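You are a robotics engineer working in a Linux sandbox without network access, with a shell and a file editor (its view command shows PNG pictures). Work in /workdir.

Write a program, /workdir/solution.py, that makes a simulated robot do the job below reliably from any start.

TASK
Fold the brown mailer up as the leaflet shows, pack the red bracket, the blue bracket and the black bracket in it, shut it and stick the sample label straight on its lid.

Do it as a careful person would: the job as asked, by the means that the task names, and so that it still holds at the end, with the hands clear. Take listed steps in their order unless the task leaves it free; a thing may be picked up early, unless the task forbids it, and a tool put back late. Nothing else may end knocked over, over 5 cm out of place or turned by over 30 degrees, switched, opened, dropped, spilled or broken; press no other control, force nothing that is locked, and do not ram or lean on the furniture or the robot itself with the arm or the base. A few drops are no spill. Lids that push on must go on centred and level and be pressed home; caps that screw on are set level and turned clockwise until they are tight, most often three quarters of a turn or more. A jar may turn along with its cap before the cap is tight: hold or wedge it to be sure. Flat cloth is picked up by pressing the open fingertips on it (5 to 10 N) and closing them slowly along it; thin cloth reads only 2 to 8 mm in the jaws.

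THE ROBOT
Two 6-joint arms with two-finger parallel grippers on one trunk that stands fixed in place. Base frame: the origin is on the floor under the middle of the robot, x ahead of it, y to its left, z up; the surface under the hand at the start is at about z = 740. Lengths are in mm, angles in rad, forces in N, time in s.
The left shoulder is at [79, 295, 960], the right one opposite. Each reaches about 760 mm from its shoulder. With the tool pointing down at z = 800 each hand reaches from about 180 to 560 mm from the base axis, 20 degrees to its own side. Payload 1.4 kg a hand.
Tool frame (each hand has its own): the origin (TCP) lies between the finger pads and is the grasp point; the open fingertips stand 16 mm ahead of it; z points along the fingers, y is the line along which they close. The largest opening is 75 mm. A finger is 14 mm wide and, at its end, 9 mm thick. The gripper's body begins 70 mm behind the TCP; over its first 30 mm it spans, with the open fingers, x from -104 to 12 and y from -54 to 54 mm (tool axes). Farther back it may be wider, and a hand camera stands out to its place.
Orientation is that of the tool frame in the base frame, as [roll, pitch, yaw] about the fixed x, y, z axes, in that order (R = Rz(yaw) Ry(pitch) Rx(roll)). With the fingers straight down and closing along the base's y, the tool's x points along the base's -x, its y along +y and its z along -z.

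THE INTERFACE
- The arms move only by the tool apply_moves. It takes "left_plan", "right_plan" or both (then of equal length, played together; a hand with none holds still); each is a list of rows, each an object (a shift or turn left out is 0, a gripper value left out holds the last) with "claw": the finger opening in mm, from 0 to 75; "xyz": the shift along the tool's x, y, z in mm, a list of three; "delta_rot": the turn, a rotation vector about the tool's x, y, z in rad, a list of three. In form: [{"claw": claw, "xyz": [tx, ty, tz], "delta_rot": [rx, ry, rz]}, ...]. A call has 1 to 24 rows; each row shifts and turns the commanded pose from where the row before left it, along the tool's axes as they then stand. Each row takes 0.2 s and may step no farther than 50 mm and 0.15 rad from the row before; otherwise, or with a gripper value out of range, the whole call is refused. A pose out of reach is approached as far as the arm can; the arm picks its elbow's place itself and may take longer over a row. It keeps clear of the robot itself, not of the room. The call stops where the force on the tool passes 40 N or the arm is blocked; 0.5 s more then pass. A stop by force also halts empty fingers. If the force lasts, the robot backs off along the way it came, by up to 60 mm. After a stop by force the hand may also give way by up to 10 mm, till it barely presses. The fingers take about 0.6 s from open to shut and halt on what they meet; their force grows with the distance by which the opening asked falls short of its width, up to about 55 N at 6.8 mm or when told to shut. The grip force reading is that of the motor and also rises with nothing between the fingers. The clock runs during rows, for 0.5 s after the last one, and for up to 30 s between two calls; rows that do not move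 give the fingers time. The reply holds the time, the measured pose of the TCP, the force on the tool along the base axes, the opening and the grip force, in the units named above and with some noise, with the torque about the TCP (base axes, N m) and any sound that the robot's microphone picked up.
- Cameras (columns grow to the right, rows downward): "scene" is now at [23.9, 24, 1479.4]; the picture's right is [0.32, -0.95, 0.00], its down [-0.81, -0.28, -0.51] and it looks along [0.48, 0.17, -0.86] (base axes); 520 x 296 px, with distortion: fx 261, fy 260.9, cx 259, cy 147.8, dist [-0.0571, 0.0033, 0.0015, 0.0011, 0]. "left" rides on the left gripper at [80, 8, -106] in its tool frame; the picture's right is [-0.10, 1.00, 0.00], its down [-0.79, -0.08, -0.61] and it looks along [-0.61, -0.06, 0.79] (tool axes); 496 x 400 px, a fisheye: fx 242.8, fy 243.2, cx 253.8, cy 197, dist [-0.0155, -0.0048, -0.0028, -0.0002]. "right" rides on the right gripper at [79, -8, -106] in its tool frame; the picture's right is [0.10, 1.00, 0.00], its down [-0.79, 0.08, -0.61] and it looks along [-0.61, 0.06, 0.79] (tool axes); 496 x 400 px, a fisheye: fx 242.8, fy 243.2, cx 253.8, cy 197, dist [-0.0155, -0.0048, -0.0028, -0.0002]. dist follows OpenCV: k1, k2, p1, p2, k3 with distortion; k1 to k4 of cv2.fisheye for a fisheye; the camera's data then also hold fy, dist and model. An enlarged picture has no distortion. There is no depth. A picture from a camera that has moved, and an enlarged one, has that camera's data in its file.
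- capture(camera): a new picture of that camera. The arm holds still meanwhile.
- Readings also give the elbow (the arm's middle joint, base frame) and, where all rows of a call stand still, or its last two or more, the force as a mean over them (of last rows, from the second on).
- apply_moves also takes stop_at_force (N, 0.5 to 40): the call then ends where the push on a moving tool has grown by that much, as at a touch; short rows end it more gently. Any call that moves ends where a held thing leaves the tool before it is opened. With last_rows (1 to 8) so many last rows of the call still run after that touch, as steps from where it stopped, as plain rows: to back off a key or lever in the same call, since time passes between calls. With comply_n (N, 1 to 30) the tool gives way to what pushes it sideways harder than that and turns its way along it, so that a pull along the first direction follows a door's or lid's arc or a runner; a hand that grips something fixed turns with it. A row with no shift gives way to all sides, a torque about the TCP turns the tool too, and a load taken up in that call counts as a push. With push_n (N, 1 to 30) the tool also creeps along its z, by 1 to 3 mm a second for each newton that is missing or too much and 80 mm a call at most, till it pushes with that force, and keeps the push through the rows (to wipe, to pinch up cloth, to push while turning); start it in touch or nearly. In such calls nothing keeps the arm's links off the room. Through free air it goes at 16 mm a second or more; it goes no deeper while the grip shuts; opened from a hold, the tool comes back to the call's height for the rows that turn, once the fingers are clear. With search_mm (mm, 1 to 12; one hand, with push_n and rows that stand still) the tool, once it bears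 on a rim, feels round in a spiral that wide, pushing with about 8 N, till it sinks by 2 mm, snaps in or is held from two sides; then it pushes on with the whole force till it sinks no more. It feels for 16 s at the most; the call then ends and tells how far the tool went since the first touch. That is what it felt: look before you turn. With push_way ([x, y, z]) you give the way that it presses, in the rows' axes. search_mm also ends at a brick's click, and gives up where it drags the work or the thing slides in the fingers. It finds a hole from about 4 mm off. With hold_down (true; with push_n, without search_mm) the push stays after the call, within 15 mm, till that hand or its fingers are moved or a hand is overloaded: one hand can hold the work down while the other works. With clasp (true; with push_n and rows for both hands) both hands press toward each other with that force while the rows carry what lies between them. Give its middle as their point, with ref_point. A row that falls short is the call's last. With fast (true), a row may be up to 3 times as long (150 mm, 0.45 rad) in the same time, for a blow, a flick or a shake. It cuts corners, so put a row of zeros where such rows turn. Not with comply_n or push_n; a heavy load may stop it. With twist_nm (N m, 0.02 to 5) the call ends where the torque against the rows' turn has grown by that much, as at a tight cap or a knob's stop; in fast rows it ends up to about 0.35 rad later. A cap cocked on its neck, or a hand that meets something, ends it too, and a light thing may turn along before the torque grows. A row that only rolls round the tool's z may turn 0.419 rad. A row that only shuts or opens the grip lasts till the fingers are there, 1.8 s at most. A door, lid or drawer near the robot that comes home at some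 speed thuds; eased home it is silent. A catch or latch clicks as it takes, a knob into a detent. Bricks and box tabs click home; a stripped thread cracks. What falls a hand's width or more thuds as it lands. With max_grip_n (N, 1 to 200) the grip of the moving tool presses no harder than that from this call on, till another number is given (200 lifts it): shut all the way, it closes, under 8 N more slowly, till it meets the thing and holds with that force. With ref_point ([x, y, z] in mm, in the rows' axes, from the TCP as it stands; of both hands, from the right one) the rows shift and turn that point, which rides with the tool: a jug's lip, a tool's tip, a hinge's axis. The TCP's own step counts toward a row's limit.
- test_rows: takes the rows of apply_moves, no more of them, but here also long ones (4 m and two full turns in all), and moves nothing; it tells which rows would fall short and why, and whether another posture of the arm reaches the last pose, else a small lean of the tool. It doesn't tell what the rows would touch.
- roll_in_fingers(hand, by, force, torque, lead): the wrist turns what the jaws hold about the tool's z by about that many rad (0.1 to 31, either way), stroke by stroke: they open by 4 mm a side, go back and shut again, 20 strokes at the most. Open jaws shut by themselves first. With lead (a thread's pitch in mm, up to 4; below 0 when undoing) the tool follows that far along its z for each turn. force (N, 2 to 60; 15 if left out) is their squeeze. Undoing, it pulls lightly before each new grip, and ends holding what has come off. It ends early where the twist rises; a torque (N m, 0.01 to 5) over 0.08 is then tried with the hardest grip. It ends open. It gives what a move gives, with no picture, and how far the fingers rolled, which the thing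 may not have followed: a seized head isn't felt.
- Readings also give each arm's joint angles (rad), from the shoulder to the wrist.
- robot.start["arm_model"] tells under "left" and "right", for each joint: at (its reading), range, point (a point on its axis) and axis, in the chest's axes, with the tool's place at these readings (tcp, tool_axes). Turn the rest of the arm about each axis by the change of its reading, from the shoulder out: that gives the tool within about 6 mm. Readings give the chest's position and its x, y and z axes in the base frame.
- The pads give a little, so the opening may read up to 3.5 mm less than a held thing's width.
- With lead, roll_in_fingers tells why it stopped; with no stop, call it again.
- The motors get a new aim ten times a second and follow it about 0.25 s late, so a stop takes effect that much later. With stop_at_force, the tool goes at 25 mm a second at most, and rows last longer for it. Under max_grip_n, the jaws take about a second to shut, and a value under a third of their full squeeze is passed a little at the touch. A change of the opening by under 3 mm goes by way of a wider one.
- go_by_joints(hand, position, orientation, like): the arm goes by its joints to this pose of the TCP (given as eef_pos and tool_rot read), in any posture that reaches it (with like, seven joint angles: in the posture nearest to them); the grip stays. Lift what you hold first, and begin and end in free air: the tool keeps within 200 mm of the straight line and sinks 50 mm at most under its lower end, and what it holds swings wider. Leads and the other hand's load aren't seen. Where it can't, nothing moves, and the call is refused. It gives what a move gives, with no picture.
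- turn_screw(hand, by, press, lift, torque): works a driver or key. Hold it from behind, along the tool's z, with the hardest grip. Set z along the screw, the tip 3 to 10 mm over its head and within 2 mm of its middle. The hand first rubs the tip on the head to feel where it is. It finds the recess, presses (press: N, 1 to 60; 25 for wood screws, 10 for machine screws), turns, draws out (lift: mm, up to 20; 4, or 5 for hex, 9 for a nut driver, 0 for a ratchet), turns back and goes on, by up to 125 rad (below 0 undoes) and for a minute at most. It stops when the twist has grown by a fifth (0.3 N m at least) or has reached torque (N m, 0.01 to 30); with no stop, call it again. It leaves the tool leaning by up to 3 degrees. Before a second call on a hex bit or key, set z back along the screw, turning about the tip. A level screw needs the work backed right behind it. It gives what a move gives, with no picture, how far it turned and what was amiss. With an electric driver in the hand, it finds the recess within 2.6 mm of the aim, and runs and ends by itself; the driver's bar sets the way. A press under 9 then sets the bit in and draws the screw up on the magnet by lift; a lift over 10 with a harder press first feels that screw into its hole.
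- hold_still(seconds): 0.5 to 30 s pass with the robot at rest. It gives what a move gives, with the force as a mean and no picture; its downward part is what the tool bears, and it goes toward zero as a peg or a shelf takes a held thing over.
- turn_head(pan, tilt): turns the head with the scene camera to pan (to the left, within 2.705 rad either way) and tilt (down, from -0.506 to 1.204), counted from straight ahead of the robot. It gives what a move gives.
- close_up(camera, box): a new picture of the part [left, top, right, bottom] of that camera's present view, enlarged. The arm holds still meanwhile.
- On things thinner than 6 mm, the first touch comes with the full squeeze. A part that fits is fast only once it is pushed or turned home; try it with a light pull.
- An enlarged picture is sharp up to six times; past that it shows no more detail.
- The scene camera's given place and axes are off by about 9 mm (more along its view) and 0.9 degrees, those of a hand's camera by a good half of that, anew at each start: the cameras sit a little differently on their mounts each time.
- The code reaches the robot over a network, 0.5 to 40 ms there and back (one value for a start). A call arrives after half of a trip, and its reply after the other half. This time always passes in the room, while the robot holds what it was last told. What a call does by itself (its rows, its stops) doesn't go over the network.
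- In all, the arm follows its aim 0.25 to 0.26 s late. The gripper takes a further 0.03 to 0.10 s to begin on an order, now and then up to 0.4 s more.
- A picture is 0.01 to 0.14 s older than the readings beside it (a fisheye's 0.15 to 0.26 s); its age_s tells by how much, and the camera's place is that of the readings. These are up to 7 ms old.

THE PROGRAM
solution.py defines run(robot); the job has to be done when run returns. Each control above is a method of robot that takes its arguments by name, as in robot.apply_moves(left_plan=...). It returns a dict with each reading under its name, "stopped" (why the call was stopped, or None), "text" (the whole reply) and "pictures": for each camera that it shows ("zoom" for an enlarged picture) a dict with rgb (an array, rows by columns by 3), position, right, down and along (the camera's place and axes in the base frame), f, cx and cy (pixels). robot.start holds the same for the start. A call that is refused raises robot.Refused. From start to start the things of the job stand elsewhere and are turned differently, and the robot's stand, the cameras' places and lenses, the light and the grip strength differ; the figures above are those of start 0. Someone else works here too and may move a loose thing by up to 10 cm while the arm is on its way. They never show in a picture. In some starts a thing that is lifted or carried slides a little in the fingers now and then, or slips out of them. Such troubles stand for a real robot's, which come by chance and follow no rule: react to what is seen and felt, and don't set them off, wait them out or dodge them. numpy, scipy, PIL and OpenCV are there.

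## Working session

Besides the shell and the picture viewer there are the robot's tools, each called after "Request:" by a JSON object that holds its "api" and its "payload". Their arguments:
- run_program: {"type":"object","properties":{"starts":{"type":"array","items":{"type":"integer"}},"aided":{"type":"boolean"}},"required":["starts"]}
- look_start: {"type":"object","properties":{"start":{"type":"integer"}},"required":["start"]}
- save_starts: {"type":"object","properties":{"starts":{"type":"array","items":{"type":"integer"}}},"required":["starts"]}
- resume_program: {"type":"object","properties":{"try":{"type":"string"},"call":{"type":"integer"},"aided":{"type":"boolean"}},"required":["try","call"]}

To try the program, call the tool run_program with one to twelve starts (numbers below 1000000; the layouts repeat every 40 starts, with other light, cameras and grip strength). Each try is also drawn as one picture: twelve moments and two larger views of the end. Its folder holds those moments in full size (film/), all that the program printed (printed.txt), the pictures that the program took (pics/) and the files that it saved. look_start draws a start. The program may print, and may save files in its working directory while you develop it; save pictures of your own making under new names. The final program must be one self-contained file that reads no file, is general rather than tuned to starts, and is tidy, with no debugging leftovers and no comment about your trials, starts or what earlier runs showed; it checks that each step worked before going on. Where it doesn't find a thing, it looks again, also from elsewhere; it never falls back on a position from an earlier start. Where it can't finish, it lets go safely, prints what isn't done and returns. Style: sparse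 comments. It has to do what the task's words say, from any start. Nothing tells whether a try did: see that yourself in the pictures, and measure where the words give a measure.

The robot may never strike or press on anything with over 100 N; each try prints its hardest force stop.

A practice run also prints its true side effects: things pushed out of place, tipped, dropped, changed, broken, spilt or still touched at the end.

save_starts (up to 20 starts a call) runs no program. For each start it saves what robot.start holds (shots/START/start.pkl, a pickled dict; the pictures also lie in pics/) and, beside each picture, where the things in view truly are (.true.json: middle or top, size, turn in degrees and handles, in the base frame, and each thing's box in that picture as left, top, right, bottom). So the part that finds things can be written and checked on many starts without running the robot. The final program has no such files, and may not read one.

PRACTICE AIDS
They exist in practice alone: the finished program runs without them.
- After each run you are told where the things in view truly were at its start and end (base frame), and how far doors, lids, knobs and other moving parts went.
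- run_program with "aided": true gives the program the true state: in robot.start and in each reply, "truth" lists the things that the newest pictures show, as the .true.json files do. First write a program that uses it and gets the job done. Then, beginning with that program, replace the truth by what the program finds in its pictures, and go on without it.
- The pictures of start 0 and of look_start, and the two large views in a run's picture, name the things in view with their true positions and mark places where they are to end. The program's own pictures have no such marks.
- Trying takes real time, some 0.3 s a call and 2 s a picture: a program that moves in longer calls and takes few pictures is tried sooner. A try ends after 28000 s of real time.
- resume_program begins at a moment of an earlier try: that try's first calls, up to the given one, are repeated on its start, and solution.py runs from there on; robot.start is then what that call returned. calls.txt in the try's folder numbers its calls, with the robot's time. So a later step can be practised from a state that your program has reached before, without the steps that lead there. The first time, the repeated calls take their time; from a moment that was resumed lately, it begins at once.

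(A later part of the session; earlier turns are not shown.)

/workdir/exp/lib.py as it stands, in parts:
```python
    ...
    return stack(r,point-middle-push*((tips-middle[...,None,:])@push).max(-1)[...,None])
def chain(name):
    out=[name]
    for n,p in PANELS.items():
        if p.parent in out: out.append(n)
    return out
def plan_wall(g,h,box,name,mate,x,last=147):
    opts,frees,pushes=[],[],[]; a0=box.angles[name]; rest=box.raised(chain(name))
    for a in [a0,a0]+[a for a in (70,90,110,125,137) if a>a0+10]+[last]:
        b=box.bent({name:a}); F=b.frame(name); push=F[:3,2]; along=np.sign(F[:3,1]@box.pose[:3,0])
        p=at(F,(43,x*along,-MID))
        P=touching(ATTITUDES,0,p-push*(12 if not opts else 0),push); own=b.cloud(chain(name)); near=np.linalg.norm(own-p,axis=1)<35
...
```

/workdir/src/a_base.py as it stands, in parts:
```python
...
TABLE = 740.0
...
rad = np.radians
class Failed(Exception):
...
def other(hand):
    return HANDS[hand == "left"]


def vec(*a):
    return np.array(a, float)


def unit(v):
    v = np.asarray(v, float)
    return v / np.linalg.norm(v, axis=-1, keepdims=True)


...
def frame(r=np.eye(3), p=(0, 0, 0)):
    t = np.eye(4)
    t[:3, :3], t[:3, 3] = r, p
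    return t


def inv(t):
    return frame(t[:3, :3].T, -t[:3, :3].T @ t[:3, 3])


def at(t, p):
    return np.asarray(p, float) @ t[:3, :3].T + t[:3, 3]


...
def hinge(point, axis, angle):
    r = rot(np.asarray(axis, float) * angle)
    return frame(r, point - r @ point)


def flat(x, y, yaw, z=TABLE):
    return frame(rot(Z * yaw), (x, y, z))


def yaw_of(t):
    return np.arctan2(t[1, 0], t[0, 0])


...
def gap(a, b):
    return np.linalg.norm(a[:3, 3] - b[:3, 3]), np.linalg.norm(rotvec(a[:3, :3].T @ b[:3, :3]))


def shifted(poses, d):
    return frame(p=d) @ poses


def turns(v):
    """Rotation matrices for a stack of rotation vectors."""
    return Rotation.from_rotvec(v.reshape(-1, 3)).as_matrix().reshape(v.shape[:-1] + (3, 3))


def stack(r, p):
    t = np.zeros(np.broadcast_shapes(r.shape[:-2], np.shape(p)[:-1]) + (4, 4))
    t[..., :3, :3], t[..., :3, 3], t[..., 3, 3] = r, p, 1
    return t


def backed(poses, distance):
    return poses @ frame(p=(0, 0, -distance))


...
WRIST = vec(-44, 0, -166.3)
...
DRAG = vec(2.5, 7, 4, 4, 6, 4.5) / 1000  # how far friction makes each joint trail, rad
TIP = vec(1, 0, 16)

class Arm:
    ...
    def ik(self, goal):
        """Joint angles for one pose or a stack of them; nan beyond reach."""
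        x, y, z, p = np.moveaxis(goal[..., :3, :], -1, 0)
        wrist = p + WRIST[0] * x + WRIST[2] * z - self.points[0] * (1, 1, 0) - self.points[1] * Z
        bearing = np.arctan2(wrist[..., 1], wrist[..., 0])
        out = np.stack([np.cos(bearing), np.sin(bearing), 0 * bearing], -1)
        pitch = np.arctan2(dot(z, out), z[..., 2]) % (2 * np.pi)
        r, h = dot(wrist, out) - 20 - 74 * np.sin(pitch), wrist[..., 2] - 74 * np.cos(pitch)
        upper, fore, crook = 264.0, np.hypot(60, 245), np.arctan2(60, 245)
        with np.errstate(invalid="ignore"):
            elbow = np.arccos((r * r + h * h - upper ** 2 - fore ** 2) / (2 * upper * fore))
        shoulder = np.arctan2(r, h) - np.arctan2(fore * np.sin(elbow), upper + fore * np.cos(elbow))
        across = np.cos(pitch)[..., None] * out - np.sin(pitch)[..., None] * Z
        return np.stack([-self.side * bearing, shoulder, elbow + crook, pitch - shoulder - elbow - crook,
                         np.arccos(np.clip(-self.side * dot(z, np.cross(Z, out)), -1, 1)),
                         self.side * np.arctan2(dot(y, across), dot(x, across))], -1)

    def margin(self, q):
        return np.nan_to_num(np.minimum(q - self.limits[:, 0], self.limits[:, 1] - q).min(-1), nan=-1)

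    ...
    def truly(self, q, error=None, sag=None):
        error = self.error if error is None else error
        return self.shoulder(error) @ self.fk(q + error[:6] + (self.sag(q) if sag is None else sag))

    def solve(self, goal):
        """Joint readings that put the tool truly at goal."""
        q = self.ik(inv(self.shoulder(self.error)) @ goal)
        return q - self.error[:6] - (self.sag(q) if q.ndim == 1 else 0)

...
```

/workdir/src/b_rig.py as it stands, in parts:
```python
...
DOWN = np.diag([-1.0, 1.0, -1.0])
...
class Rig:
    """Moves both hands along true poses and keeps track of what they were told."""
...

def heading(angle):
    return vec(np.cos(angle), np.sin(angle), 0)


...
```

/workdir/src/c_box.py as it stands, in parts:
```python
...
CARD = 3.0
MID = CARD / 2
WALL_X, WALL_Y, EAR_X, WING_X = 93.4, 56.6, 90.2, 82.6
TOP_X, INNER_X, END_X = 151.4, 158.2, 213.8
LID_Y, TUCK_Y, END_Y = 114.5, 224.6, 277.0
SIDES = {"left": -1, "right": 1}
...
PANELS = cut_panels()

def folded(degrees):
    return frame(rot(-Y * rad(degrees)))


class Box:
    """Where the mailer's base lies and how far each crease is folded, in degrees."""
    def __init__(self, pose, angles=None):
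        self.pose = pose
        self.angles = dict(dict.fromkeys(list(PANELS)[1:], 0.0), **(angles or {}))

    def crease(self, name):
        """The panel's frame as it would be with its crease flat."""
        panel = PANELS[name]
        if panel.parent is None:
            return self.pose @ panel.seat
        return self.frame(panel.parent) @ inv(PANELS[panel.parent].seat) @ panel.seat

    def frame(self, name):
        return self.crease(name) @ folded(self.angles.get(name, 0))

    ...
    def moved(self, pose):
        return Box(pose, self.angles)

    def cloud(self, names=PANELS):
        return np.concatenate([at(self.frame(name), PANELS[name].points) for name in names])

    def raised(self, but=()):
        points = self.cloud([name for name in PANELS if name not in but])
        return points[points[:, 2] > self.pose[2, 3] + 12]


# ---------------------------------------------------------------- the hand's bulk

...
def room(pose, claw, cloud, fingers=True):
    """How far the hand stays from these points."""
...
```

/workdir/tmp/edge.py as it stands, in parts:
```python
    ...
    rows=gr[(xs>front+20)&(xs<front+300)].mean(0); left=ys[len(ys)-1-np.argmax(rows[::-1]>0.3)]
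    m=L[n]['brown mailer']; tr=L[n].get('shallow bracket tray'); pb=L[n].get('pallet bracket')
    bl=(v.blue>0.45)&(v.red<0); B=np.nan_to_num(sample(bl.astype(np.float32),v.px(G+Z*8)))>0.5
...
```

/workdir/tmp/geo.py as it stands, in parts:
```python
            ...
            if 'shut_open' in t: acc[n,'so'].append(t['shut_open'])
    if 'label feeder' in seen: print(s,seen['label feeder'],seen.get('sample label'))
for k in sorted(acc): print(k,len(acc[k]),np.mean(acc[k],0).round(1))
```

View /workdir/tmp/m.png

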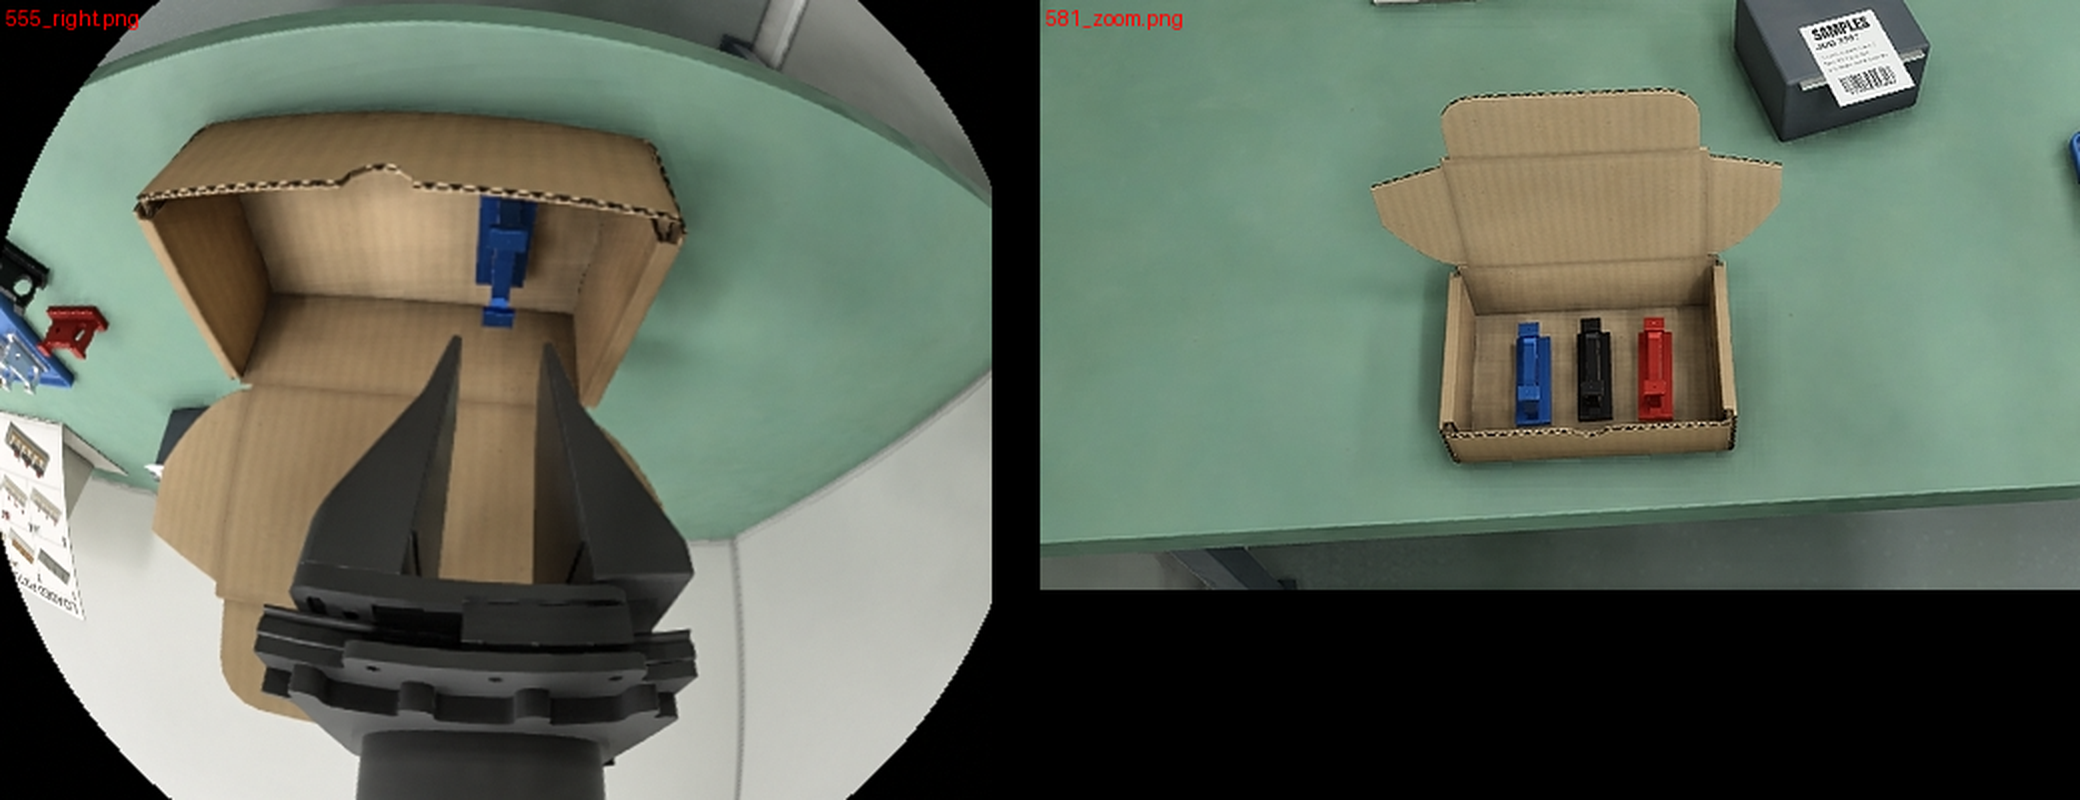

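```bash
cd /workdir; rm src/g_weave.py; python3 - <<'E'
s=open('/workdir/src/b_rig.py').read()
a=s.index('def heading(')
s=s[:a].rstrip()+'\n'
open('/workdir/src/b_rig.py','w').write(s)
s=open('/workdir/src/c_box.py').read()
a=s.index("# ---------------------------------------------------------------- the hand's bulk")
s=s[:a].rstrip()+'\n'
s=s.replace('''def folded(degrees):''','''def chain(name):
    """A panel and all that hang on it."""
    names = [name]
    for child, panel in PANELS.items():
        if panel.parent in names:
            names.append(child)
    return names


def folded(degrees):''')
s=s.replace('''    def cloud(self, names=PANELS):
        return np.concatenate([at(self.frame(name), PANELS[name].points) for name in names])

    def raised(self, but=()):
        points = self.cloud([name for name in PANELS if name not in but])
        return points[points[:, 2] > self.pose[2, 3] + 12]''','''    def cloud(self, names=PANELS, but=()):
        return np.concatenate([at(self.frame(name), PANELS[name].points) for name in names if name not in but])

    def raised(self, but=()):
        points = self.cloud(but=but)
        return points[points[:, 2] > TABLE + 12]''')
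s=s.replace('''        return self.crease(name) @ folded(self.angles.get(name, 0))''','''        if name not in self.frames:
            self.frames[name] = self.crease(name) @ folded(self.angles.get(name, 0))
        return self.frames[name]''')
s=s.replace('''**(angles or {}))
''','''**(angles or {}))
        self.frames = {}
''',1)
s=s.replace('''        return self.frame(panel.parent) @ inv(PANELS[panel.parent].seat) @ panel.seat''','''        return self.frame(panel.parent) @ inv(PANELS[panel.parent].seat) @ panel.seat''')
open('/workdir/src/c_box.py','w').write(s)
E
cat > src/f_plan.py <<'E'


# ---------------------------------------------------------------- the hand's bulk

class Block:
    """A convex piece of the hand, from its rectangular sections (z, x from, x to, y from, y to)."""

    def __init__(self, *sections):
        corners = vec(*[(x, y, z) for z, x0, x1, y0, y1 in sections for x in (x0, x1) for y in (y0, y1)])
        self.corners = corners
        self.faces = np.unique(ConvexHull(corners).equations.round(5), axis=0).astype(np.float32)
        edges = [(k, k ^ bit) for k in range(len(corners)) for bit in (1, 2)] + list(enumerate(range(4, len(corners))))
        points = np.concatenate([np.linspace(corners[a], corners[b], 2 + int(np.ptp(corners[[a, b]], axis=0).max() / 38))
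                                 for a, b in edges])
        self.points = points[np.unique((points / 13).round(), axis=0, return_index=True)[1]]

    def distance(self, points):
        return (self.faces[:, :3] @ points.swapaxes(-1, -2) + self.faces[:, 3:]).max(-2)


FINGER = [Block((16, -6, 8, 0, 9), (0, -22, 8, 0, 10), (-32, -56, 8, 0, 17)),
          Block((-32, -56, 8, 0, 17), (-50, -90, 8, 0, 26), (-66, -90, 8, 0, 28))]
BODY = [Block((-58, -92, 10, -44, 44), (-70, -104, 12, -54, 54), (-126, -102, 11, -56, 56)),
        Block((-96, 0, 100, -28, 28), (-140, 0, 108, -28, 28)),
        Block((-120, -80, -8, -36, 36), (-205, -84, -4, -40, 40))]

# Balls (x, y, z, radius) that stand for the hand, the two wrist links and the forearm.
BALLS = [vec(*b) for b in (
    [(-6, -3, -77, 19), (-66, 6, -68, 11), (-98, -35, -100, 8), (-100, 35, -98, 6), (-50, -35, -97, 9),
     (-44, 39, -99, 9), (-18, -54, -113, 6), (-12, 35, -97, 8), (-44, 4, -146, 34), (91, 0, -124, 10), (39, 2, -124, 4)],
    [(-2, 0, 2, 38), (66, 0, -9, 39)],
    [(0, -28, 13, 35), (2, 31, 12, 33), (68, 0, 83, 37), (-29, 0, 37, 9)],
    [(-53, 0, 0, 32), (-121, 0, 0, 29)])]
RADII = np.concatenate(BALLS)[:, 3]
LINKS = slice(len(BALLS[0]), None)
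NOTHING = np.zeros((0, 3))


def spread(poses, points):
    """Where points of the tool are at each of a stack of poses."""
    return points @ poses[..., :3, :3].swapaxes(-1, -2) + poses[..., None, :3, 3]


def hand_points(claw):
    finger = np.concatenate([b.points for b in FINGER]) + Y * claw / 2
    return np.concatenate([finger, finger * (1, -1, 1)] + [b.points for b in BODY])


def balls(arm, poses):
    q = arm.ik(poses)
    bearing, pitch, fore = -arm.side * q[..., 0], q[..., 1:4].sum(-1), q[..., 1:3].sum(-1) - CROOK
    out = np.stack([np.cos(bearing), np.sin(bearing), 0 * bearing], -1)
    pivot = np.cross(Z, out)
    link = np.sin(pitch)[..., None] * out + np.cos(pitch)[..., None] * Z
    along = np.sin(fore)[..., None] * out + np.cos(fore)[..., None] * Z
    swing = np.cross(link, pivot)
    x, y, z, p = np.moveaxis(poses[..., :3, :], -1, 0)
    wrist = p + WRIST[0] * x + WRIST[2] * z
    frames = [(p, x, y, z), (wrist, swing, np.cross(z, swing), z),
              (wrist - 74 * link, swing, pivot, link), (wrist - 74 * link, along, pivot, np.cross(along, pivot))]
    return np.concatenate([o[..., None, :] + b[:, :3] @ np.stack(axes, -2) for b, (o, *axes) in zip(BALLS, frames)], -2)


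def posture(arm):
    """An arm's balls where it is and where it is told to be."""
    return balls(arm, np.array([arm.pose, arm.truly(arm.ik(arm.command))]))


def apart(a, b):
    """The least gap between each of the arm postures a and all of the postures b."""
    b = b[np.isfinite(b).all((1, 2))]
    b, radii = b.reshape(-1, 3), np.tile(RADII, len(b))
    squares = (a * a).sum(-1)[..., None] + (b * b).sum(-1) - 2 * a @ b.T
    return ((np.sqrt(np.maximum(squares, 0)) - radii).min(-1, initial=999) - RADII).min(-1)


def gaps(poses, claw, cloud):
    """How far the fingers, and the rest of the hand, stay from a cloud at each of the poses."""
    found = np.full((2, len(poses)), 99.0)
    for first in range(0, len(poses) if len(cloud) else 0, 64):
        some = poses[first:first + 64]
        points = ((cloud - some[:, None, :3, 3]) @ some[:, :3, :3]).astype(np.float32)
        found[1, first:first + 64] = np.min([b.distance(points).min(-1) for b in BODY], 0)
        points[..., 1] = np.abs(points[..., 1]) - claw / 2
        found[0, first:first + 64] = np.min([b.distance(points).min(-1) for b in FINGER], 0)
    return found


# ---------------------------------------------------------------- what stands about

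class Bench:
    """The bench's front edge, and blocks (pose of the middle, half sizes) around all that must not be touched."""

    def __init__(self):
        self.front = 0.0
        self.blocks = {}

    def put(self, name, pose, xs, ys, zs):
        limits = vec(xs, ys, zs)
        self.blocks[name] = pose @ frame(p=limits.mean(1)), np.ptp(limits, axis=1) / 2

    def distance(self, points, radii=0.0, but=()):
        """The least gap to the blocks for each of a stack of point sets."""
        least = np.full(len(points), 99.0)
        middles = points[:, ::7].mean(1)
        for name, (pose, half) in self.blocks.items():
            if name not in but:
                near = np.linalg.norm(np.maximum(np.abs(at(inv(pose), middles)) - half, 0), axis=1) < 360
                beyond = np.abs(at(inv(pose), points[near])) - half
                found = np.linalg.norm(np.maximum(beyond, 0), axis=-1) + np.minimum(beyond.max(-1), 0)
                least[near] = np.minimum(least[near], (found - radii).min(1))
        return least


def reach(arm, poses):
    """How far, in mm, each pose is from the limits of the arm's reach."""
    q = arm.solve(poses)
    free = np.minimum(np.minimum(arm.margin(q), 2.5 - q[..., 2]) * 150, 64 * (q[..., 2] - CROOK) ** 2) - 3
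    return np.where(free > 0, free, -99)


def leeway(arm, bench, poses, claw, mate=None, but=()):
    """The least room that each pose leaves to the arm's limits, the trunk, the clutter and the other arm."""
    free = reach(arm, poses)
    k = np.flatnonzero(free > 0)
    if len(k):
        b = balls(arm, poses[k])
        trunk = np.linalg.norm(np.maximum(b[..., ::2] - (156, 840), 0), axis=-1)
        found = [free[k], (np.minimum(trunk, b[..., 0] - 105) - RADII).min(1),
                 bench.distance(spread(poses[k], hand_points(claw)), 4, but),
                 bench.distance(b[:, LINKS], RADII[LINKS] + 4)]
        free[k] = np.min(found + ([] if mate is None else [apart(b, mate) - 22]), 0)
    return free


def elbow_room(poses, claw, cloud, touched):
    """The least room that each pose leaves to the bench top and the mailer. The fingers may meet `touched`."""
    upper = hand_points(claw)
    free = (poses[:, 2, :3] @ upper[upper[:, 2] < -20].T).min(1) + poses[:, 2, 3] - TABLE
    k = np.flatnonzero(free > -5)
    fingers, body = gaps(poses[k], claw, touched)
    free[k] = np.min([free[k], body, np.where(fingers > 0, 99, 12 + 4 * fingers), *gaps(poses[k], claw, cloud)], 0)
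    return free


# ---------------------------------------------------------------- choosing among ways to move

class Ways:
    """Ways for a hand to do one thing: each step has a stack of tool poses, one for each way."""

    def __init__(self, hand, cost=0.0, but=()):
        self.hand, self.cost, self.but, self.steps = hand, cost, but, []

    def add(self, poses, claw, cloud=NOTHING, touched=NOTHING, push=0 * Z):
        self.steps.append((poses, claw, cloud, touched, push))

    def rooms(self, arm, bench, mate, steps):
        free = np.full(len(steps[0][0]), 99.0)
        for poses, claw, *_ in steps:
            k = np.flatnonzero(free > -12)
            free[k] = np.minimum(free[k], leeway(arm, bench, poses[k], claw, mate, self.but))
        for poses, claw, cloud, touched, _ in steps:
            k = np.flatnonzero(free > -12)
            free[k] = np.minimum(free[k], elbow_room(poses[k], claw, cloud, touched))
        return free

    def choose(self, rig, bench, mate=None):
        """The best way's legs. Notes its number and its room."""
        free = self.rooms(rig[self.hand], bench, mate, self.steps)
        self.way = k = np.argmax(np.minimum(free, 8) + np.minimum(free, 24) / 4 - self.cost)
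        self.room = free[k]
        return [(poses[k], claw, push) for poses, claw, _, _, push in self.steps]

    def groups(self):
        return [self.steps]

    def placed(self, rig, bench, shifts, floor):
        """The room of the best way, with the mailer moved by each of the shifts."""
        least = np.full(len(shifts), 99.0)
        for steps in self.groups():
            own = np.min([elbow_room(*step[:4]) for step in steps], 0)
            good = np.flatnonzero(own >= min(own.max() - 4, 5))
            good = np.random.default_rng(0).permutation(good)[:48]
            live = np.flatnonzero(least > floor)
            free = np.full((len(live), len(good)), 99.0)
            for check in (lambda poses, _: reach(rig[self.hand], poses),
                          lambda poses, claw: leeway(rig[self.hand], bench, poses, claw, but=self.but)):
                for poses, claw, *_ in steps:
                    n, k = np.nonzero(free > floor)
                    free[n, k] = np.minimum(free[n, k], check(shifts[live[n]] @ poses[good[k]], claw))
            least[live] = np.minimum(least[live], free.max(1))
        return least


class Weave(Ways):
    """A motion whose steps may each be taken in an attitude of its own."""

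    def groups(self):
        return [[step] for step in self.steps]

    def choose(self, rig, bench, mate=None):
        arm = rig[self.hand]
        frees = [self.rooms(arm, bench, mate, steps) for steps in self.groups()]
        total, before, trail = np.zeros(1), None, []
        for (poses, *_), free in zip(self.steps, frees):
            cost = np.maximum(16 - free, 0) ** 2 / 16 + self.cost
            keep = np.argsort(cost)[:260]
            q = np.nan_to_num(arm.ik(poses[keep]), nan=9)
            turning = np.zeros(len(q)) if before is None else ((before[:, None] - q) ** 2 * (4, 2, 2, 2, 2, 1)).sum(-1)
            sums = total[:, None] + 8 * turning
            total, before = sums.min(0) + cost[keep], q
            trail.append((keep, sums.argmin(0)))
        k, picks = total.argmin(), []
        for keep, came in trail[::-1]:
            picks.insert(0, keep[k])
            k = came[k]
        self.room = min(free[k] for free, k in zip(frees, picks))
        return [(poses[k], claw, push) for (poses, claw, _, _, push), k in zip(self.steps, picks)]


PLACES = np.array([flat(x, y, rad(yaw)) for x in range(300, 541, 20) for y in range(-120, 341, 25)
                   for yaw in range(-160, -29, 10)])


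def footing(bench, box, shifts):
    """The mailer's room among the clutter, and that of its base on the bench."""
    corners = spread(shifts, at(box.pose, list(product((-WALL_X, WALL_X), (-WALL_Y, WALL_Y), [0]))))
    cloud = box.cloud()
    cloud = cloud[np.unique((cloud / 36).round(), axis=0, return_index=True)[1]]
    return np.minimum(corners[..., 0].min(1) - bench.front + 20, bench.distance(spread(shifts, cloud), 6))


def rate_places(rig, bench, places, states, needs, floor=0):
    """The least room that a stretch of work leaves if the mailer lies at each of the places."""
    shifts = places @ inv(states[0].pose)
    free = np.full(len(places), 99.0)
    for rate in ([lambda s, b=b: footing(bench, b, s) for b in states]
                 + [lambda s, w=w: w.placed(rig, bench, s, floor) for w in needs]):
        k = np.flatnonzero(free > floor)
        if len(k):
            free[k] = np.minimum(free[k], rate(shifts[k]))
    return free


# ---------------------------------------------------------------- through free air

def lifted(arm, pose, height):
    """Joints for a posture that high above a pose, drawn in toward the shoulder as far as need be."""
    inward = unit((arm.points[0] - pose[:3, 3]) * (1, 1, 0))
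    q = arm.solve(np.array([shifted(pose, Z * height + inward * s) for s in np.arange(0, 200, 10)]))
    q = q[np.argmax(q[:, 2] > 0.7)] if (q[:, 2] > 0.7).any() else arm.q
    return np.clip(q, arm.limits[:, 0] + 0.08, arm.limits[:, 1] - 0.08)


def route(arm, bench, goal, claw, cloud, mate, but=()):
    """Tool poses along straight joint motions that keep clear of everything, and the room lacking on them."""
    start, end = arm.solve(arm.aim), arm.solve(goal)
    start = start if arm.margin(start) > 0 else arm.q
    if arm.margin(end) < 0:
        raise Failed("a pose is out of the %s arm's reach" % arm.hand)
    rng, rest, best = np.random.default_rng(0), arm.solve(home_pose(arm)), (-np.inf, None)
    heights = [(0, 0), (40, 40), (100, 40), (40, 100), (100, 100), (160, 160), (220, 220)]
    for attempt in range(70):
        up, down = heights[attempt % 7]
        vias = [lifted(arm, arm.aim, up), lifted(arm, goal, down)] if up else []
        if attempt >= 7:
            middle = (start + end) / 2 if attempt % 2 else rest
            via = middle + rng.normal(size=6) * (0.2, 0.25, 0.25, 0.3, 0.35, 0.5) * (attempt > 20)
            vias.insert(len(vias) // 2, np.clip(via, arm.limits[:, 0] + 0.1, arm.limits[:, 1] - 0.1))
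        stations = [start] + vias + [end]
        q = np.concatenate([np.linspace(a, b, 2 + int(np.abs((b - a) * (18, 18, 14, 11, 11, 11)).max()))[1:]
                            for a, b in zip(stations, stations[1:])])
        poses = arm.sweep(q)
        ends = np.minimum(np.arange(len(q)) + 1, np.arange(len(q))[::-1])
        wanted, widest = np.minimum(ends * 6 - 4, 22), max(claw, arm.claw)
        score = (leeway(arm, bench, poses, widest, mate, but) - np.minimum(wanted, 14))[:-1].min(initial=9)
        if score > best[0]:
            links = np.linalg.norm(balls(arm, poses)[:, LINKS, None] - cloud[::4], axis=-1).min(-1, initial=99)
            free = np.min([elbow_room(poses, widest, cloud, NOTHING), elbow_room(poses, claw, cloud, NOTHING),
                           (links - RADII[LINKS]).min(1), spread(poses, hand_points(widest))[..., 2].min(1) - TABLE], 0)
            best = max(best, (min(score, (free - wanted)[:-1].min(initial=9)), q), key=lambda b: b[0])
        if best[0] >= (0 if attempt < 14 else -5):
            break
    return [arm.truly(q) for q in best[1][:-1]] + [goal], best[0]


def home_pose(arm):
    return frame(attitude(180 + arm.side * 10, arm.side * 10, 20), (270, arm.side * 360, 960))
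E
sed -i 's/^TIP = vec(1, 0, 16)/CROOK = np.arctan2(60, 245)\nTIP = vec(1, 0, 16)/; s/upper, fore, crook = 264.0, np.hypot(60, 245), np.arctan2(60, 245)/upper, fore = 264.0, np.hypot(60, 245)/; s/elbow + crook, pitch - shoulder - elbow - crook/elbow + CROOK, pitch - shoulder - elbow - CROOK/' src/a_base.py
cat > src/g_ways.py <<'E'


# ---------------------------------------------------------------- attitudes and contacts

def tipped(axis, degrees):
    return turns(np.multiply.outer(rad(degrees), axis))


def attitude(camera, toward=0, tilt=0):
    """Fingers down with the camera standing out to one bearing, then pointed toward another (degrees)."""
    return tipped(Z, toward) @ tipped(-Y, tilt) @ tipped(Z, np.subtract(camera, toward) - 180) @ DOWN


def options(*values):
    """Every combination of the values, as one array for each of them."""
    return vec(*product(*values)).T


def attitudes(cameras, towards, tilts):
    return attitude(*vec(*[(c, a, t) for c in cameras for t in tilts for a in (towards if t else [0])]).T)


ATTITUDES = attitudes(range(0, 360, 18), range(0, 360, 20), (0, 12, 23, 33, 43))
STEEPNESS = (1 + ATTITUDES[:, 2, 2]) * 4
LEVEL = np.concatenate([attitudes((a, a + 180), [a], (8, 18, 26, 34, 42)) for a in range(0, 360, 15)])


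def xyz(x, y, z):
    return np.stack(np.broadcast_arrays(x, y, z), -1).astype(float)


def tip_at(r, point, tip=TIP):
    """Poses with these attitudes that have a point of the tool at a point."""
    return stack(r, point - (r @ tip[..., None])[..., 0])


def tip_corners(r, claw):
    return vec(*[(x, s * (claw / 2 + y), 16) for x in (-6, 8) for y in (0, 9) for s in (-1, 1)]) @ r.swapaxes(-1, -2)


def touching(r, claw, point, push):
    """Poses with the fingertips centred on a point as they come up to it along push."""
    tips = tip_corners(r, claw)
    middle = tips.mean(-2)
    return stack(r, point - middle - push * ((tips - middle[..., None, :]) @ push).max(-1)[..., None])


def standing(r, claw, point, push=0 * Z):
    """As touching, but with the fingertips' lowest corner at the point's height."""
    poses = touching(r, claw, point, push)
    poses[..., 2, 3] = point[..., 2] - tip_corners(r, claw)[..., 2].min(-1)
    return poses


def on_edge(r, point, y):
    """Poses with the lower end of a fingertip's edge, at the tool's y, on a point."""
    return tip_at(r, point, xyz(np.where(r[..., 2, 0] > 0.05, -6, np.where(r[..., 2, 0] < -0.05, 8, 1)), y, 16))


def gripping(panel, point, slant=0, flip=1):
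    """Poses with the tips closed on a point of a panel's frame, slanted in its plane toward its y."""
    r = tipped(Z, slant) @ np.c_[-Y, Z, -X] @ tipped(Z, 90 - 90 * np.asarray(flip))
    return panel @ tip_at(r, point)


def toward(r, direction):
    """+1 where the tool's y has a part along a direction, else -1."""
    return np.sign(r[..., 1] @ direction)


# ---------------------------------------------------------------- ways to raise the front and back walls

WALL = LID_Y - WALL_Y
SPRING = 0.58  # the share of a fold that a crease keeps


def prying(box, hand, roll):
    """One finger stands on the base while the other presses on the front wall's edge and rolls up with it."""
    x, slant, camera = options((-55, -28, 28, 55), (-28, -14, 0, 14, 28), (0, 180))
    ways = Ways(hand, np.abs(slant) / 7 + np.abs(x) / 40)
    upright = tipped(Y, slant) @ attitude(camera)

    def pose(angle, claw):
        return box.pose @ on_edge(tipped(-X, angle) @ upright, xyz(x, 21 - WALL_Y, CARD),
                                  toward(upright, Y) * (claw / 2 + 9))

    ways.pose = pose
    ways.add(shifted(pose(0, 75), Z * 40), 75)
    for angle, claw in ((0, 75), (roll / 2, 60), (roll, 52)):
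        ways.add(pose(angle, claw), claw)
    return ways


def scooping(box, hand, tilt):
    """One finger slips under the raised front wall; the jaws shut and swing it upright."""
    x, slant, camera = options((-55, -28, 28, 55), (-30, -15, 0, 15, 30), (0, 180))
    ways = Ways(hand, np.abs(slant) / 7 + np.abs(x) / 40)
    upright = tipped(Y, slant) @ attitude(camera)
    r, angle = tipped(X, tilt) @ upright, rad(box.angles["front"])
    low = 9 * np.sin(rad(tilt)) + 1
    y = -WALL_Y - WALL * np.cos(angle) + (WALL * np.sin(angle) - low) * np.tan(rad(tilt))
    for out, up in ((25, 50), (18, 8), (12, 0), (0, 0)):
        ways.add(box.pose @ on_edge(r, xyz(x, y - out, low + up), -toward(upright, Y) * 13), 26)
    for angle in (90 - tilt, 90 - tilt / 2, 90):
        point = xyz(x, -WALL_Y, MID) + (WALL - 16) * vec(0, -np.cos(rad(angle)), np.sin(rad(angle)))
        ways.add(box.pose @ tip_at(tipped(X, 90 - angle) @ upright, point), 0)
    return ways


def pinning(box, hand, spots, claw, states):
    """The open fingertips press the mailer to the bench, with the hand as far to its own side as may be."""
    s = SIDES[hand]
    poses = np.concatenate([standing(LEVEL, claw, vec(s * x, y, CARD)) for x, y in spots])
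    tips = np.abs(spread(poses, xyz(1, (-claw / 2 - 5, claw / 2 + 5), 16))).max(1)
    poses = poses[(tips[:, 0] < max(x for x, _ in spots) + 30) & (tips[:, 1] < 46)]
    aside = (s * spread(poses, hand_points(claw))[..., 0]).min(1)
    poses, aside = poses[aside > 5], aside[aside > 5]
    ways = Ways(hand, (s * poses[:, 0, 3] * 0.3 - np.minimum(aside, 90) * 0.5) / 3)
    cloud = np.concatenate([b.raised() for b in states])
    ways.add(box.pose @ backed(poses, 40), claw, cloud)
    ways.add(box.pose @ poses, claw, cloud)
    return ways


def sweeping(box, hand):
    """The closed fingers push the front wall over toward the base."""
    ways, start = Weave(hand, STEEPNESS), box.angles["front"]
    rest, r = box.raised(chain("front")), box.pose[:3, :3] @ ATTITUDES
    for k, angle in enumerate([start] * 3 + [a for a in (70, 90, 110, 125, 137) if a > start + 10] + [147]):
        bent = box.bent({"front": angle})
        push, own = bent.frame("front")[:3, 2], bent.cloud(chain("front"))
        point = at(bent.frame("front"), (43, SIDES[hand] * 22, -MID))
        poses, near = touching(r, 0, point - push * 12 * (k < 2), push), np.linalg.norm(own - point, axis=1) < 35
        ways.add(backed(poses, 50 * (k == 0)), 0, np.r_[rest, own[~near] + push * 4], own[near],
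                 push * np.clip(0.5 * k - 1, 0, 2))
    return ways


def carrying(box, hand, name="front"):
    """A grip on a standing wall from above."""
    y, slant, flip = options((-58, -28, 28, 58), (-40, -22, 0, 22, 40), (1, -1))
    ways = Ways(hand, np.abs(slant) / 10 + np.abs(y) / 20)
    poses, rest = gripping(box.frame(name), xyz(38, y, 0), slant, flip), box.cloud(but=[name])
    ways.add(backed(poses, 45), 26, rest)
    ways.add(poses, 26, rest)
    return ways


def heeled(box, side, angle=15):
    """The blank tilted about its far rear rim, so that the back ear on one side stands off the bench."""
    s = SIDES[side]
    return box.moved(box.pose @ hinge(vec(-s * END_X, 50.8, 0), unit([0.4 * s, 0.92, 0]), -s * rad(angle)))


def heeling(box, side):
    ways = carrying(box, other(side))
    poses = ways.steps[1][0]
    tilted = heeled(box, side)
    poses = tilted.pose @ inv(box.pose) @ poses
    ways.add(poses, 0)
    ways.add(backed(poses, 55), 30)
    ways.cost = ways.cost + SIDES[side] * (inv(box.pose) @ ways.steps[1][0])[:, 0, 3] / 15
    return ways


BACK_FOLD = ((0, 25, 0, 0), (30, 25, 0, 0), (60, 22, 0, 0), (90, 15, 0, 0), (115, 10, 0, 0), (128, 8, 0, 0),
             (135, 5, -10, 3), (142, 2, -22, 8), (148, 0, -32, 13),
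             (140, 2, -25, 0), (120, 3, -20, 0), (100, 3, -14, 0), (86, 2, -10, 0), (86, 0, -10, 0))


def pitched(box, back, pitch):
    return box.bent({"back": back}).moved(box.pose @ hinge(vec(0, -WALL_Y, 0), X, rad(pitch)))


def levering(box, side):
    """The flat back ear is the handle by which the back wall is folded against the bench."""
    s, ear = SIDES[side], side + " back ear"
    slant, = options((18, 25, 32))
    ways = Ways(side, np.abs(slant - 25) / 3)

    def grip(state, angle):
        return gripping(state.bent({ear: angle}).frame(ear), vec(29, 16 * s, 0), slant * s, s)

    ways.add(backed(grip(heeled(box, side), 12), 60), 60)
    ways.add(grip(heeled(box, side), 12), 60)
    for back, pitch, angle, force in BACK_FOLD:
        ways.add(grip(pitched(box, back, pitch), angle), 0, push=-Z * force)
    ways.add(backed(ways.steps[-1][0], 50), 24)
    return ways


# ---------------------------------------------------------------- ways to close a side

def tucking(box, side, name, last=143):
    """The closed fingers sweep an ear in, low above the base."""
    ways, start = Weave(side, STEEPNESS), box.angles[name]
    rest, r = box.raised([name]), box.pose[:3, :3] @ ATTITUDES
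    for k, angle in enumerate([start] * 3 + [a for a in (30, 60, 90, 115, 132) if a > start + 10] + [last]):
        bent = box.bent({name: angle})
        push, own = unit(bent.frame(name)[:3, 2] * (1, 1, 0)), bent.cloud([name])
        point = at(bent.frame(name), (np.interp(angle, (0, 60), (43, 39)), 0, -MID))
        point[2] = TABLE + np.interp(angle, (100, 135), (12, 6))
        poses = standing(r, 0, point - push * 8 * (k < 2), push)
        ways.add(backed(poses, 50 * (k == 0)), 0, np.r_[rest, own[own[:, 2] > point[2] + 30] + push * 4], own,
                 push * min(0.3 * k, 1.2) * (k > 1))
    return ways


def flap(side):
    return chain(side + " outer")


def curling(box, side):
    """The closed fingertips walk the side flap's end up and in, which breaks its upper creases."""
    s = SIDES[side]
    lean, = options((15, 24, 33))
    ways, r = Ways(side, lean / 6), tipped(X, lean) @ attitude(-90)
    inward, rest = -s * box.pose[:3, 0], box.raised(flap(side))
    for x, z, force, down in ((225, 22, 0, 0), (223, 0, 0, 3), (213, 0, 4, 3), (211, 16, 4.5, 0), (205, 31, 4.5, 0),
                              (194, 44, 4, 0), (178, 52, 3, 0), (160, 54, 1.5, 0), (142, 48, 1.5, 0),
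                              (175, 52, 0, 0), (210, 50, 0, 0), (215, 90, 0, 0)):
        ways.add(box.pose @ tip_at(r, vec(s * x, -10, z), vec(8, -9 * toward(r[0], s * X), 16)), 0,
                 rest if x > 170 else NOTHING, push=inward * force - Z * down)
    return ways


def lifting(box, side):
    """A grip on the inner wall lifts the outer one, which breaks its crease."""
    s = SIDES[side]
    slant, = options((20, 30, 40))
    ways, inward = Ways(side, np.abs(slant - 28) / 4), -s * box.pose[:3, 0]

    def grip(outer, slope):
        bent = box.bent({side + " outer": outer, side + " top": slope - outer - 3, side + " inner": 3})
        return gripping(bent.frame(side + " inner"), vec(30, -5 * s, 0), -slant * s, s)

    ways.add(backed(grip(3, 62), 50), 45)
    ways.add(grip(3, 62), 45)
    for outer, slope in ((20, 64), (40, 68), (60, 74), (72, 80)):
        ways.add(grip(outer, slope), 0, push=3 * (Z * np.cos(rad(outer)) + inward * np.sin(rad(outer))))
    ways.add(grip(40, 66), 0)
    ways.add(backed(grip(40, 66), 45), 40)
    return ways


# The trailing finger's place (x, z), the opening, the leans outward and forward, the pushes inward and down.
ROLL = ((215, 86, 50, 42, 20, 0, 0), (215, 36, 50, 42, 20, 0, 0), (185, 28, 50, 42, 18, 0, 0),
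        (150, 28, 50, 42, 15, 0.5, 0), (130, 33, 50, 42, 15, 0.5, 0), (112, 40, 50, 42, 15, 0.5, 0),
        (96, 44, 50, 42, 18, 0.5, 0), (96, 44, 50, 30, 22, 0.5, 0), (96, 44, 52, 18, 28, 0.5, 1),
        (96, 44, 54, 6, 30, 0.5, 2), (96, 32, 50, 3, 30, 0.5, 3), (96, 20, 40, 3, 30, 0.5, 2),
        (96, 12, 28, 3, 30, 0.5, 1), (96, 10, 18, 0, 30, 0, 1))
CLICK = ((99, 30, 28, -3, 30, 0, 0), (99, 30, 12, -6, 30, 0, 0), (97, 14, 12, -6, 30, 0, 8))
LEAVE = ((104, 22, 36, 0, 30, 0, 0), (104, 80, 36, 0, 30, 0, 0))


def rolling(box, side):
    """One finger raises the outer wall while the other rolls the inner wall over it."""
    s = SIDES[side]
    extra, = options((0, 5, 10))
    ways = Ways(side, extra / 3)
    for x, z, claw, lean, forward, force, down in ROLL + CLICK + LEAVE:
        r = tipped(X, forward + extra) @ tipped(Y, s * lean) @ attitude(-90)
        y = -np.tan(rad(30)) * max(z - 44, 0) * (x < 200)
        ways.add(box.pose @ tip_at(r, vec(s * x, y, z), vec(8, toward(r[0], s * X) * claw / 2, 16)), claw,
                 push=-s * box.pose[:3, 0] * force - Z * down)
    return ways


# ---------------------------------------------------------------- ways to fold and shut the lid

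def lid_attitudes(box, side, slant, swing, flip):
    """Fingers pointing inward along the lid's plane and closing across it."""
    s = SIDES[side]
    r = gripping(np.eye(4), 0 * X, -s * (90 - slant), flip)[:, :3, :3]
    return box.frame("lid")[:3, :3] @ r @ tipped(X, swing * flip)


def holding(box, side):
    """A pinch on the lid and its flat wing."""
    slant, flip = options((0, 15, 30, 45, 60), (1, -1))
    ways, rest = Ways(side), box.cloud(but=[side + " wing", "lid"])
    poses = tip_at(lid_attitudes(box, side, slant, 0 * slant, flip),
                   at(box.frame("lid"), (38, -SIDES[side] * (WING_X - 12), 0)))
    ways.add(backed(poses, 70), 40, box.cloud())
    ways.add(poses, 40, rest)
    return ways


def bending(box, side, name):
    """A grip on a wing or on the tuck turns it on its crease."""
    s = SIDES[side]
    if name == "tuck":
        spot, slant, flip = options(range(3), (0, 20, 35, 50, 65, 80, 90), (1, -1))
        point, slant, angles = vec((30, 52, 0), (24, 62, 0), (34, 30, 0))[spot.astype(int)] * (1, -s, 1), -s * slant, (30, 55, 75, 95, 75, 55)
    else:
        y, slant, flip = options((-10, 0, 8), (0, 15, 30, 45, 60), (1, -1))
        point, slant, angles = xyz(24, y * s, 0), s * slant, (20, 42, 65, 42)
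    ways, rest = Ways(side), box.cloud(but=[name])
    poses = [gripping(box.bent({name: a}).frame(name), point, slant, flip) for a in (box.angles[name], *angles)]
    ways.add(backed(poses[0], 50), 30, rest)
    ways.add(poses[0], 30, rest)
    for pose in poses[1:]:
        ways.add(pose, 0, rest)
    ways.add(poses[-1], 30, rest)
    ways.add(backed(poses[-1], 50), 30, rest)
    return ways


def folding(box, side):
    """One finger pushes a wing over while the other passes behind the lid; then they pinch it flat."""
    name = side + " wing"
    slant, swing, flip = options((0, 8, 15, 22, 30, 38, 45, 60), (-8, 0, 8), (1, -1))
    ways, r = Ways(side, np.abs(swing) / 5), lid_attitudes(box, side, slant, swing, flip)
    crease, rest = box.crease(name), box.cloud(but=[name, "lid"])
    y = at(inv(crease), at(box.frame("lid"), (55, 0, 0)))[1]
    lead = xyz(1, toward(r, crease[:3, 2]) * 24.5, 16)
    ways.add(backed(tip_at(r, at(crease, (40, y, -4)), lead), 45), 40, box.cloud())
    for x, z, along, across in ((40, -4, 0, 0), (33, 18, 0, 0.5), (18, 34, -1, 1), (0, 38, -2, 0.3),
                                (-20, 38, -3, -0.5), (-42, 38, -2.5, -0.5)):
        ways.add(tip_at(r, at(crease, (x, y, z)), lead), 40, rest, push=crease[:3, :3] @ vec(along, 0, across))
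    ways.add(shifted(ways.steps[-1][0], -crease[:3, 2] * 13), 0, rest)
    return ways


def tipping(box, hand, grips):
    """The hand that pinches the lid folds it forward against the bench, then lets go."""
    ways, hold = Ways(hand), inv(box.frame("lid")) @ grips
    for angle, force in ((box.angles["lid"], 0), (15, 3), (30, 3), (45, 3), (28, 0)):
        lid = box.bent({"lid": angle}).frame("lid")
        ways.add(lid @ hold, 0, push=-Z * force)
    ways.add(shifted(lid @ hold, lid[:3, 2] * 22), 62)
    ways.add(backed(ways.steps[-1][0], 70), 62)
    return ways


def backing(box, hand):
    """The closed fingers stand on the bench as a stop behind the back wall."""
    s = SIDES[hand]
    r = attitudes(range(0, 360, 15), range(0, 360, 15), (25, 35, 45, 52))
    poses = np.concatenate([standing(r, 0, vec(s * x, WALL_Y + 4, 0), -Y) for x in (15, 35, 55)])
    aside = (s * spread(poses, hand_points(0))[..., 0]).min(1)
    poses = poses[aside > 0]
    ways = Ways(hand, np.abs(s * spread(poses, TIP[None])[:, 0, 0] - 25) / 8)
    lid = np.concatenate([box.bent({"lid": a}).cloud(["lid", "tuck"]) for a in (box.angles["lid"], 60)])
    ways.add(box.pose @ shifted(poses, (0, 20, 20)), 0, box.cloud())
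    ways.add(box.pose @ poses, 0, np.r_[lid, box.cloud(but=["lid", "tuck", "back", "base"])], box.cloud(["back"]))
    return ways


def shutting(box, hand):
    """The lower finger steers the tuck in behind the front wall, then the upper one brings the lid down."""
    tilt, lean, swing, camera, x = options((42, 48), (-24, -12, 0, 12, 24), (-24, -12, 0, 12, 24), (0, 180), (-25, 25))
    ways = Ways(hand, (np.abs(lean) + np.abs(swing)) / 10 + SIDES[hand] * x / 12)
    r = box.pose[:3, :3] @ tipped(Z, swing) @ tipped(Y, lean) @ tipped(X, tilt) @ attitude(camera)
    lower, lid, tuck = -toward(r, box.pose[:3, 1]), box.angles["lid"], box.angles["tuck"]
    for a, b, force in ((lid, tuck - 16, 0), (lid, tuck, 0), (40, 66, 1), (50, 82, 2), (57, 94, 3), (66, 96, 3.3),
                        (73, 96, 3.3)):
        bent = box.bent({"lid": a, "tuck": b})
        ways.add(tip_at(r, at(bent.frame("tuck"), xyz(36, -x, -MID)), xyz(1, lower * 21, 16)), 42,
                 bent.raised(chain("lid") + ["front"]), push=bent.frame("tuck")[:3, 2] * force)
    for claw in (32, 22, 12):
        ways.add(tip_at(r, at(box.pose, xyz(x, -57, 64)), xyz(1, lower * claw / 2, 16)), claw, push=-4 * Z)
    ways.add(shifted(ways.steps[-1][0], Z * 30), 12)
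    poses = tip_at(r, at(box.pose, xyz(x, -30, 62)))
    for up, force in ((30, 0), (0, 0), (0, 8), (0, 0), (60, 0)):
        ways.add(shifted(poses, Z * up), 0, push=-Z * force)
    return ways


# ---------------------------------------------------------------- ways to move the brackets and the label

def moving(hand, name, start, ends, cloud):
    """A grip on a bracket's web takes it from one pose to any of the others."""
    camera, tilt, end = options((90, 270), (-33, -24, -12, 0, 12, 24, 33, 44), range(len(ends)))
    ways = Ways(hand, np.abs(tilt) / 12, but=[name])
    ways.ends = ends[end.astype(int)]
    hold = tip_at(attitude(camera, camera + 180, tilt), Z * 14)
    ways.add(backed(start @ hold, 55), 44, cloud)
    ways.add(start @ hold, 44, cloud)
    ways.add(shifted(start @ hold, Z * 60), 8)
    ways.add(shifted(ways.ends @ hold, Z * 70), 8, cloud)
    ways.add(ways.ends @ hold, 26, cloud)
    ways.add(backed(ways.ends @ hold, 75), 26, cloud)
    return ways


def slots(box, x):
    return np.array([box.pose @ flat(x, 0, yaw, CARD + 1) for yaw in (0, np.pi)])


def label_place(box):
    return box.pose @ flat(18, 4, 0, 59)


def labelling(box, hand, label):
    """A pinch on the label's overhang takes it off the feeder and lays it on the lid."""
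    slope, slant, flip, turn = options((15, 25, 35), (-75, -55, -35, -18, 0, 18, 35, 55, 75), (1, -1), (0, 180))
    ways = Ways(hand, np.abs(slope - 25) / 8 + np.abs(slant) / 25 + turn / 90, but=["label"])
    ways.places = label_place(box) @ stack(tipped(Z, turn), 0 * X)

    def grip(slope, up):
        edge = stack(tipped(Z, -90) @ tipped(-Y, slope), xyz(np.sign(slant) * np.minimum(np.abs(slant) / 3, 18), -26, up))
        return gripping(edge, 0 * X, slant, flip)

    pick, lay = label @ grip(slope, 0), ways.places @ grip(slope + 8, 9)
    ways.add(backed(pick, 45), 30, box.cloud())
    ways.add(pick, 30, box.cloud())
    ways.add(shifted(pick, Z * 15 - label[:3, 1] * 10), 0)
    ways.add(shifted(pick, Z * 70 - label[:3, 1] * 30), 0)
    ways.add(shifted(lay, Z * 60), 0)
    ways.add(lay, 0, box.cloud(but=["lid"]))
    for back, up in ((0, 6), (14, 6), (40, 10), (60, 40)):
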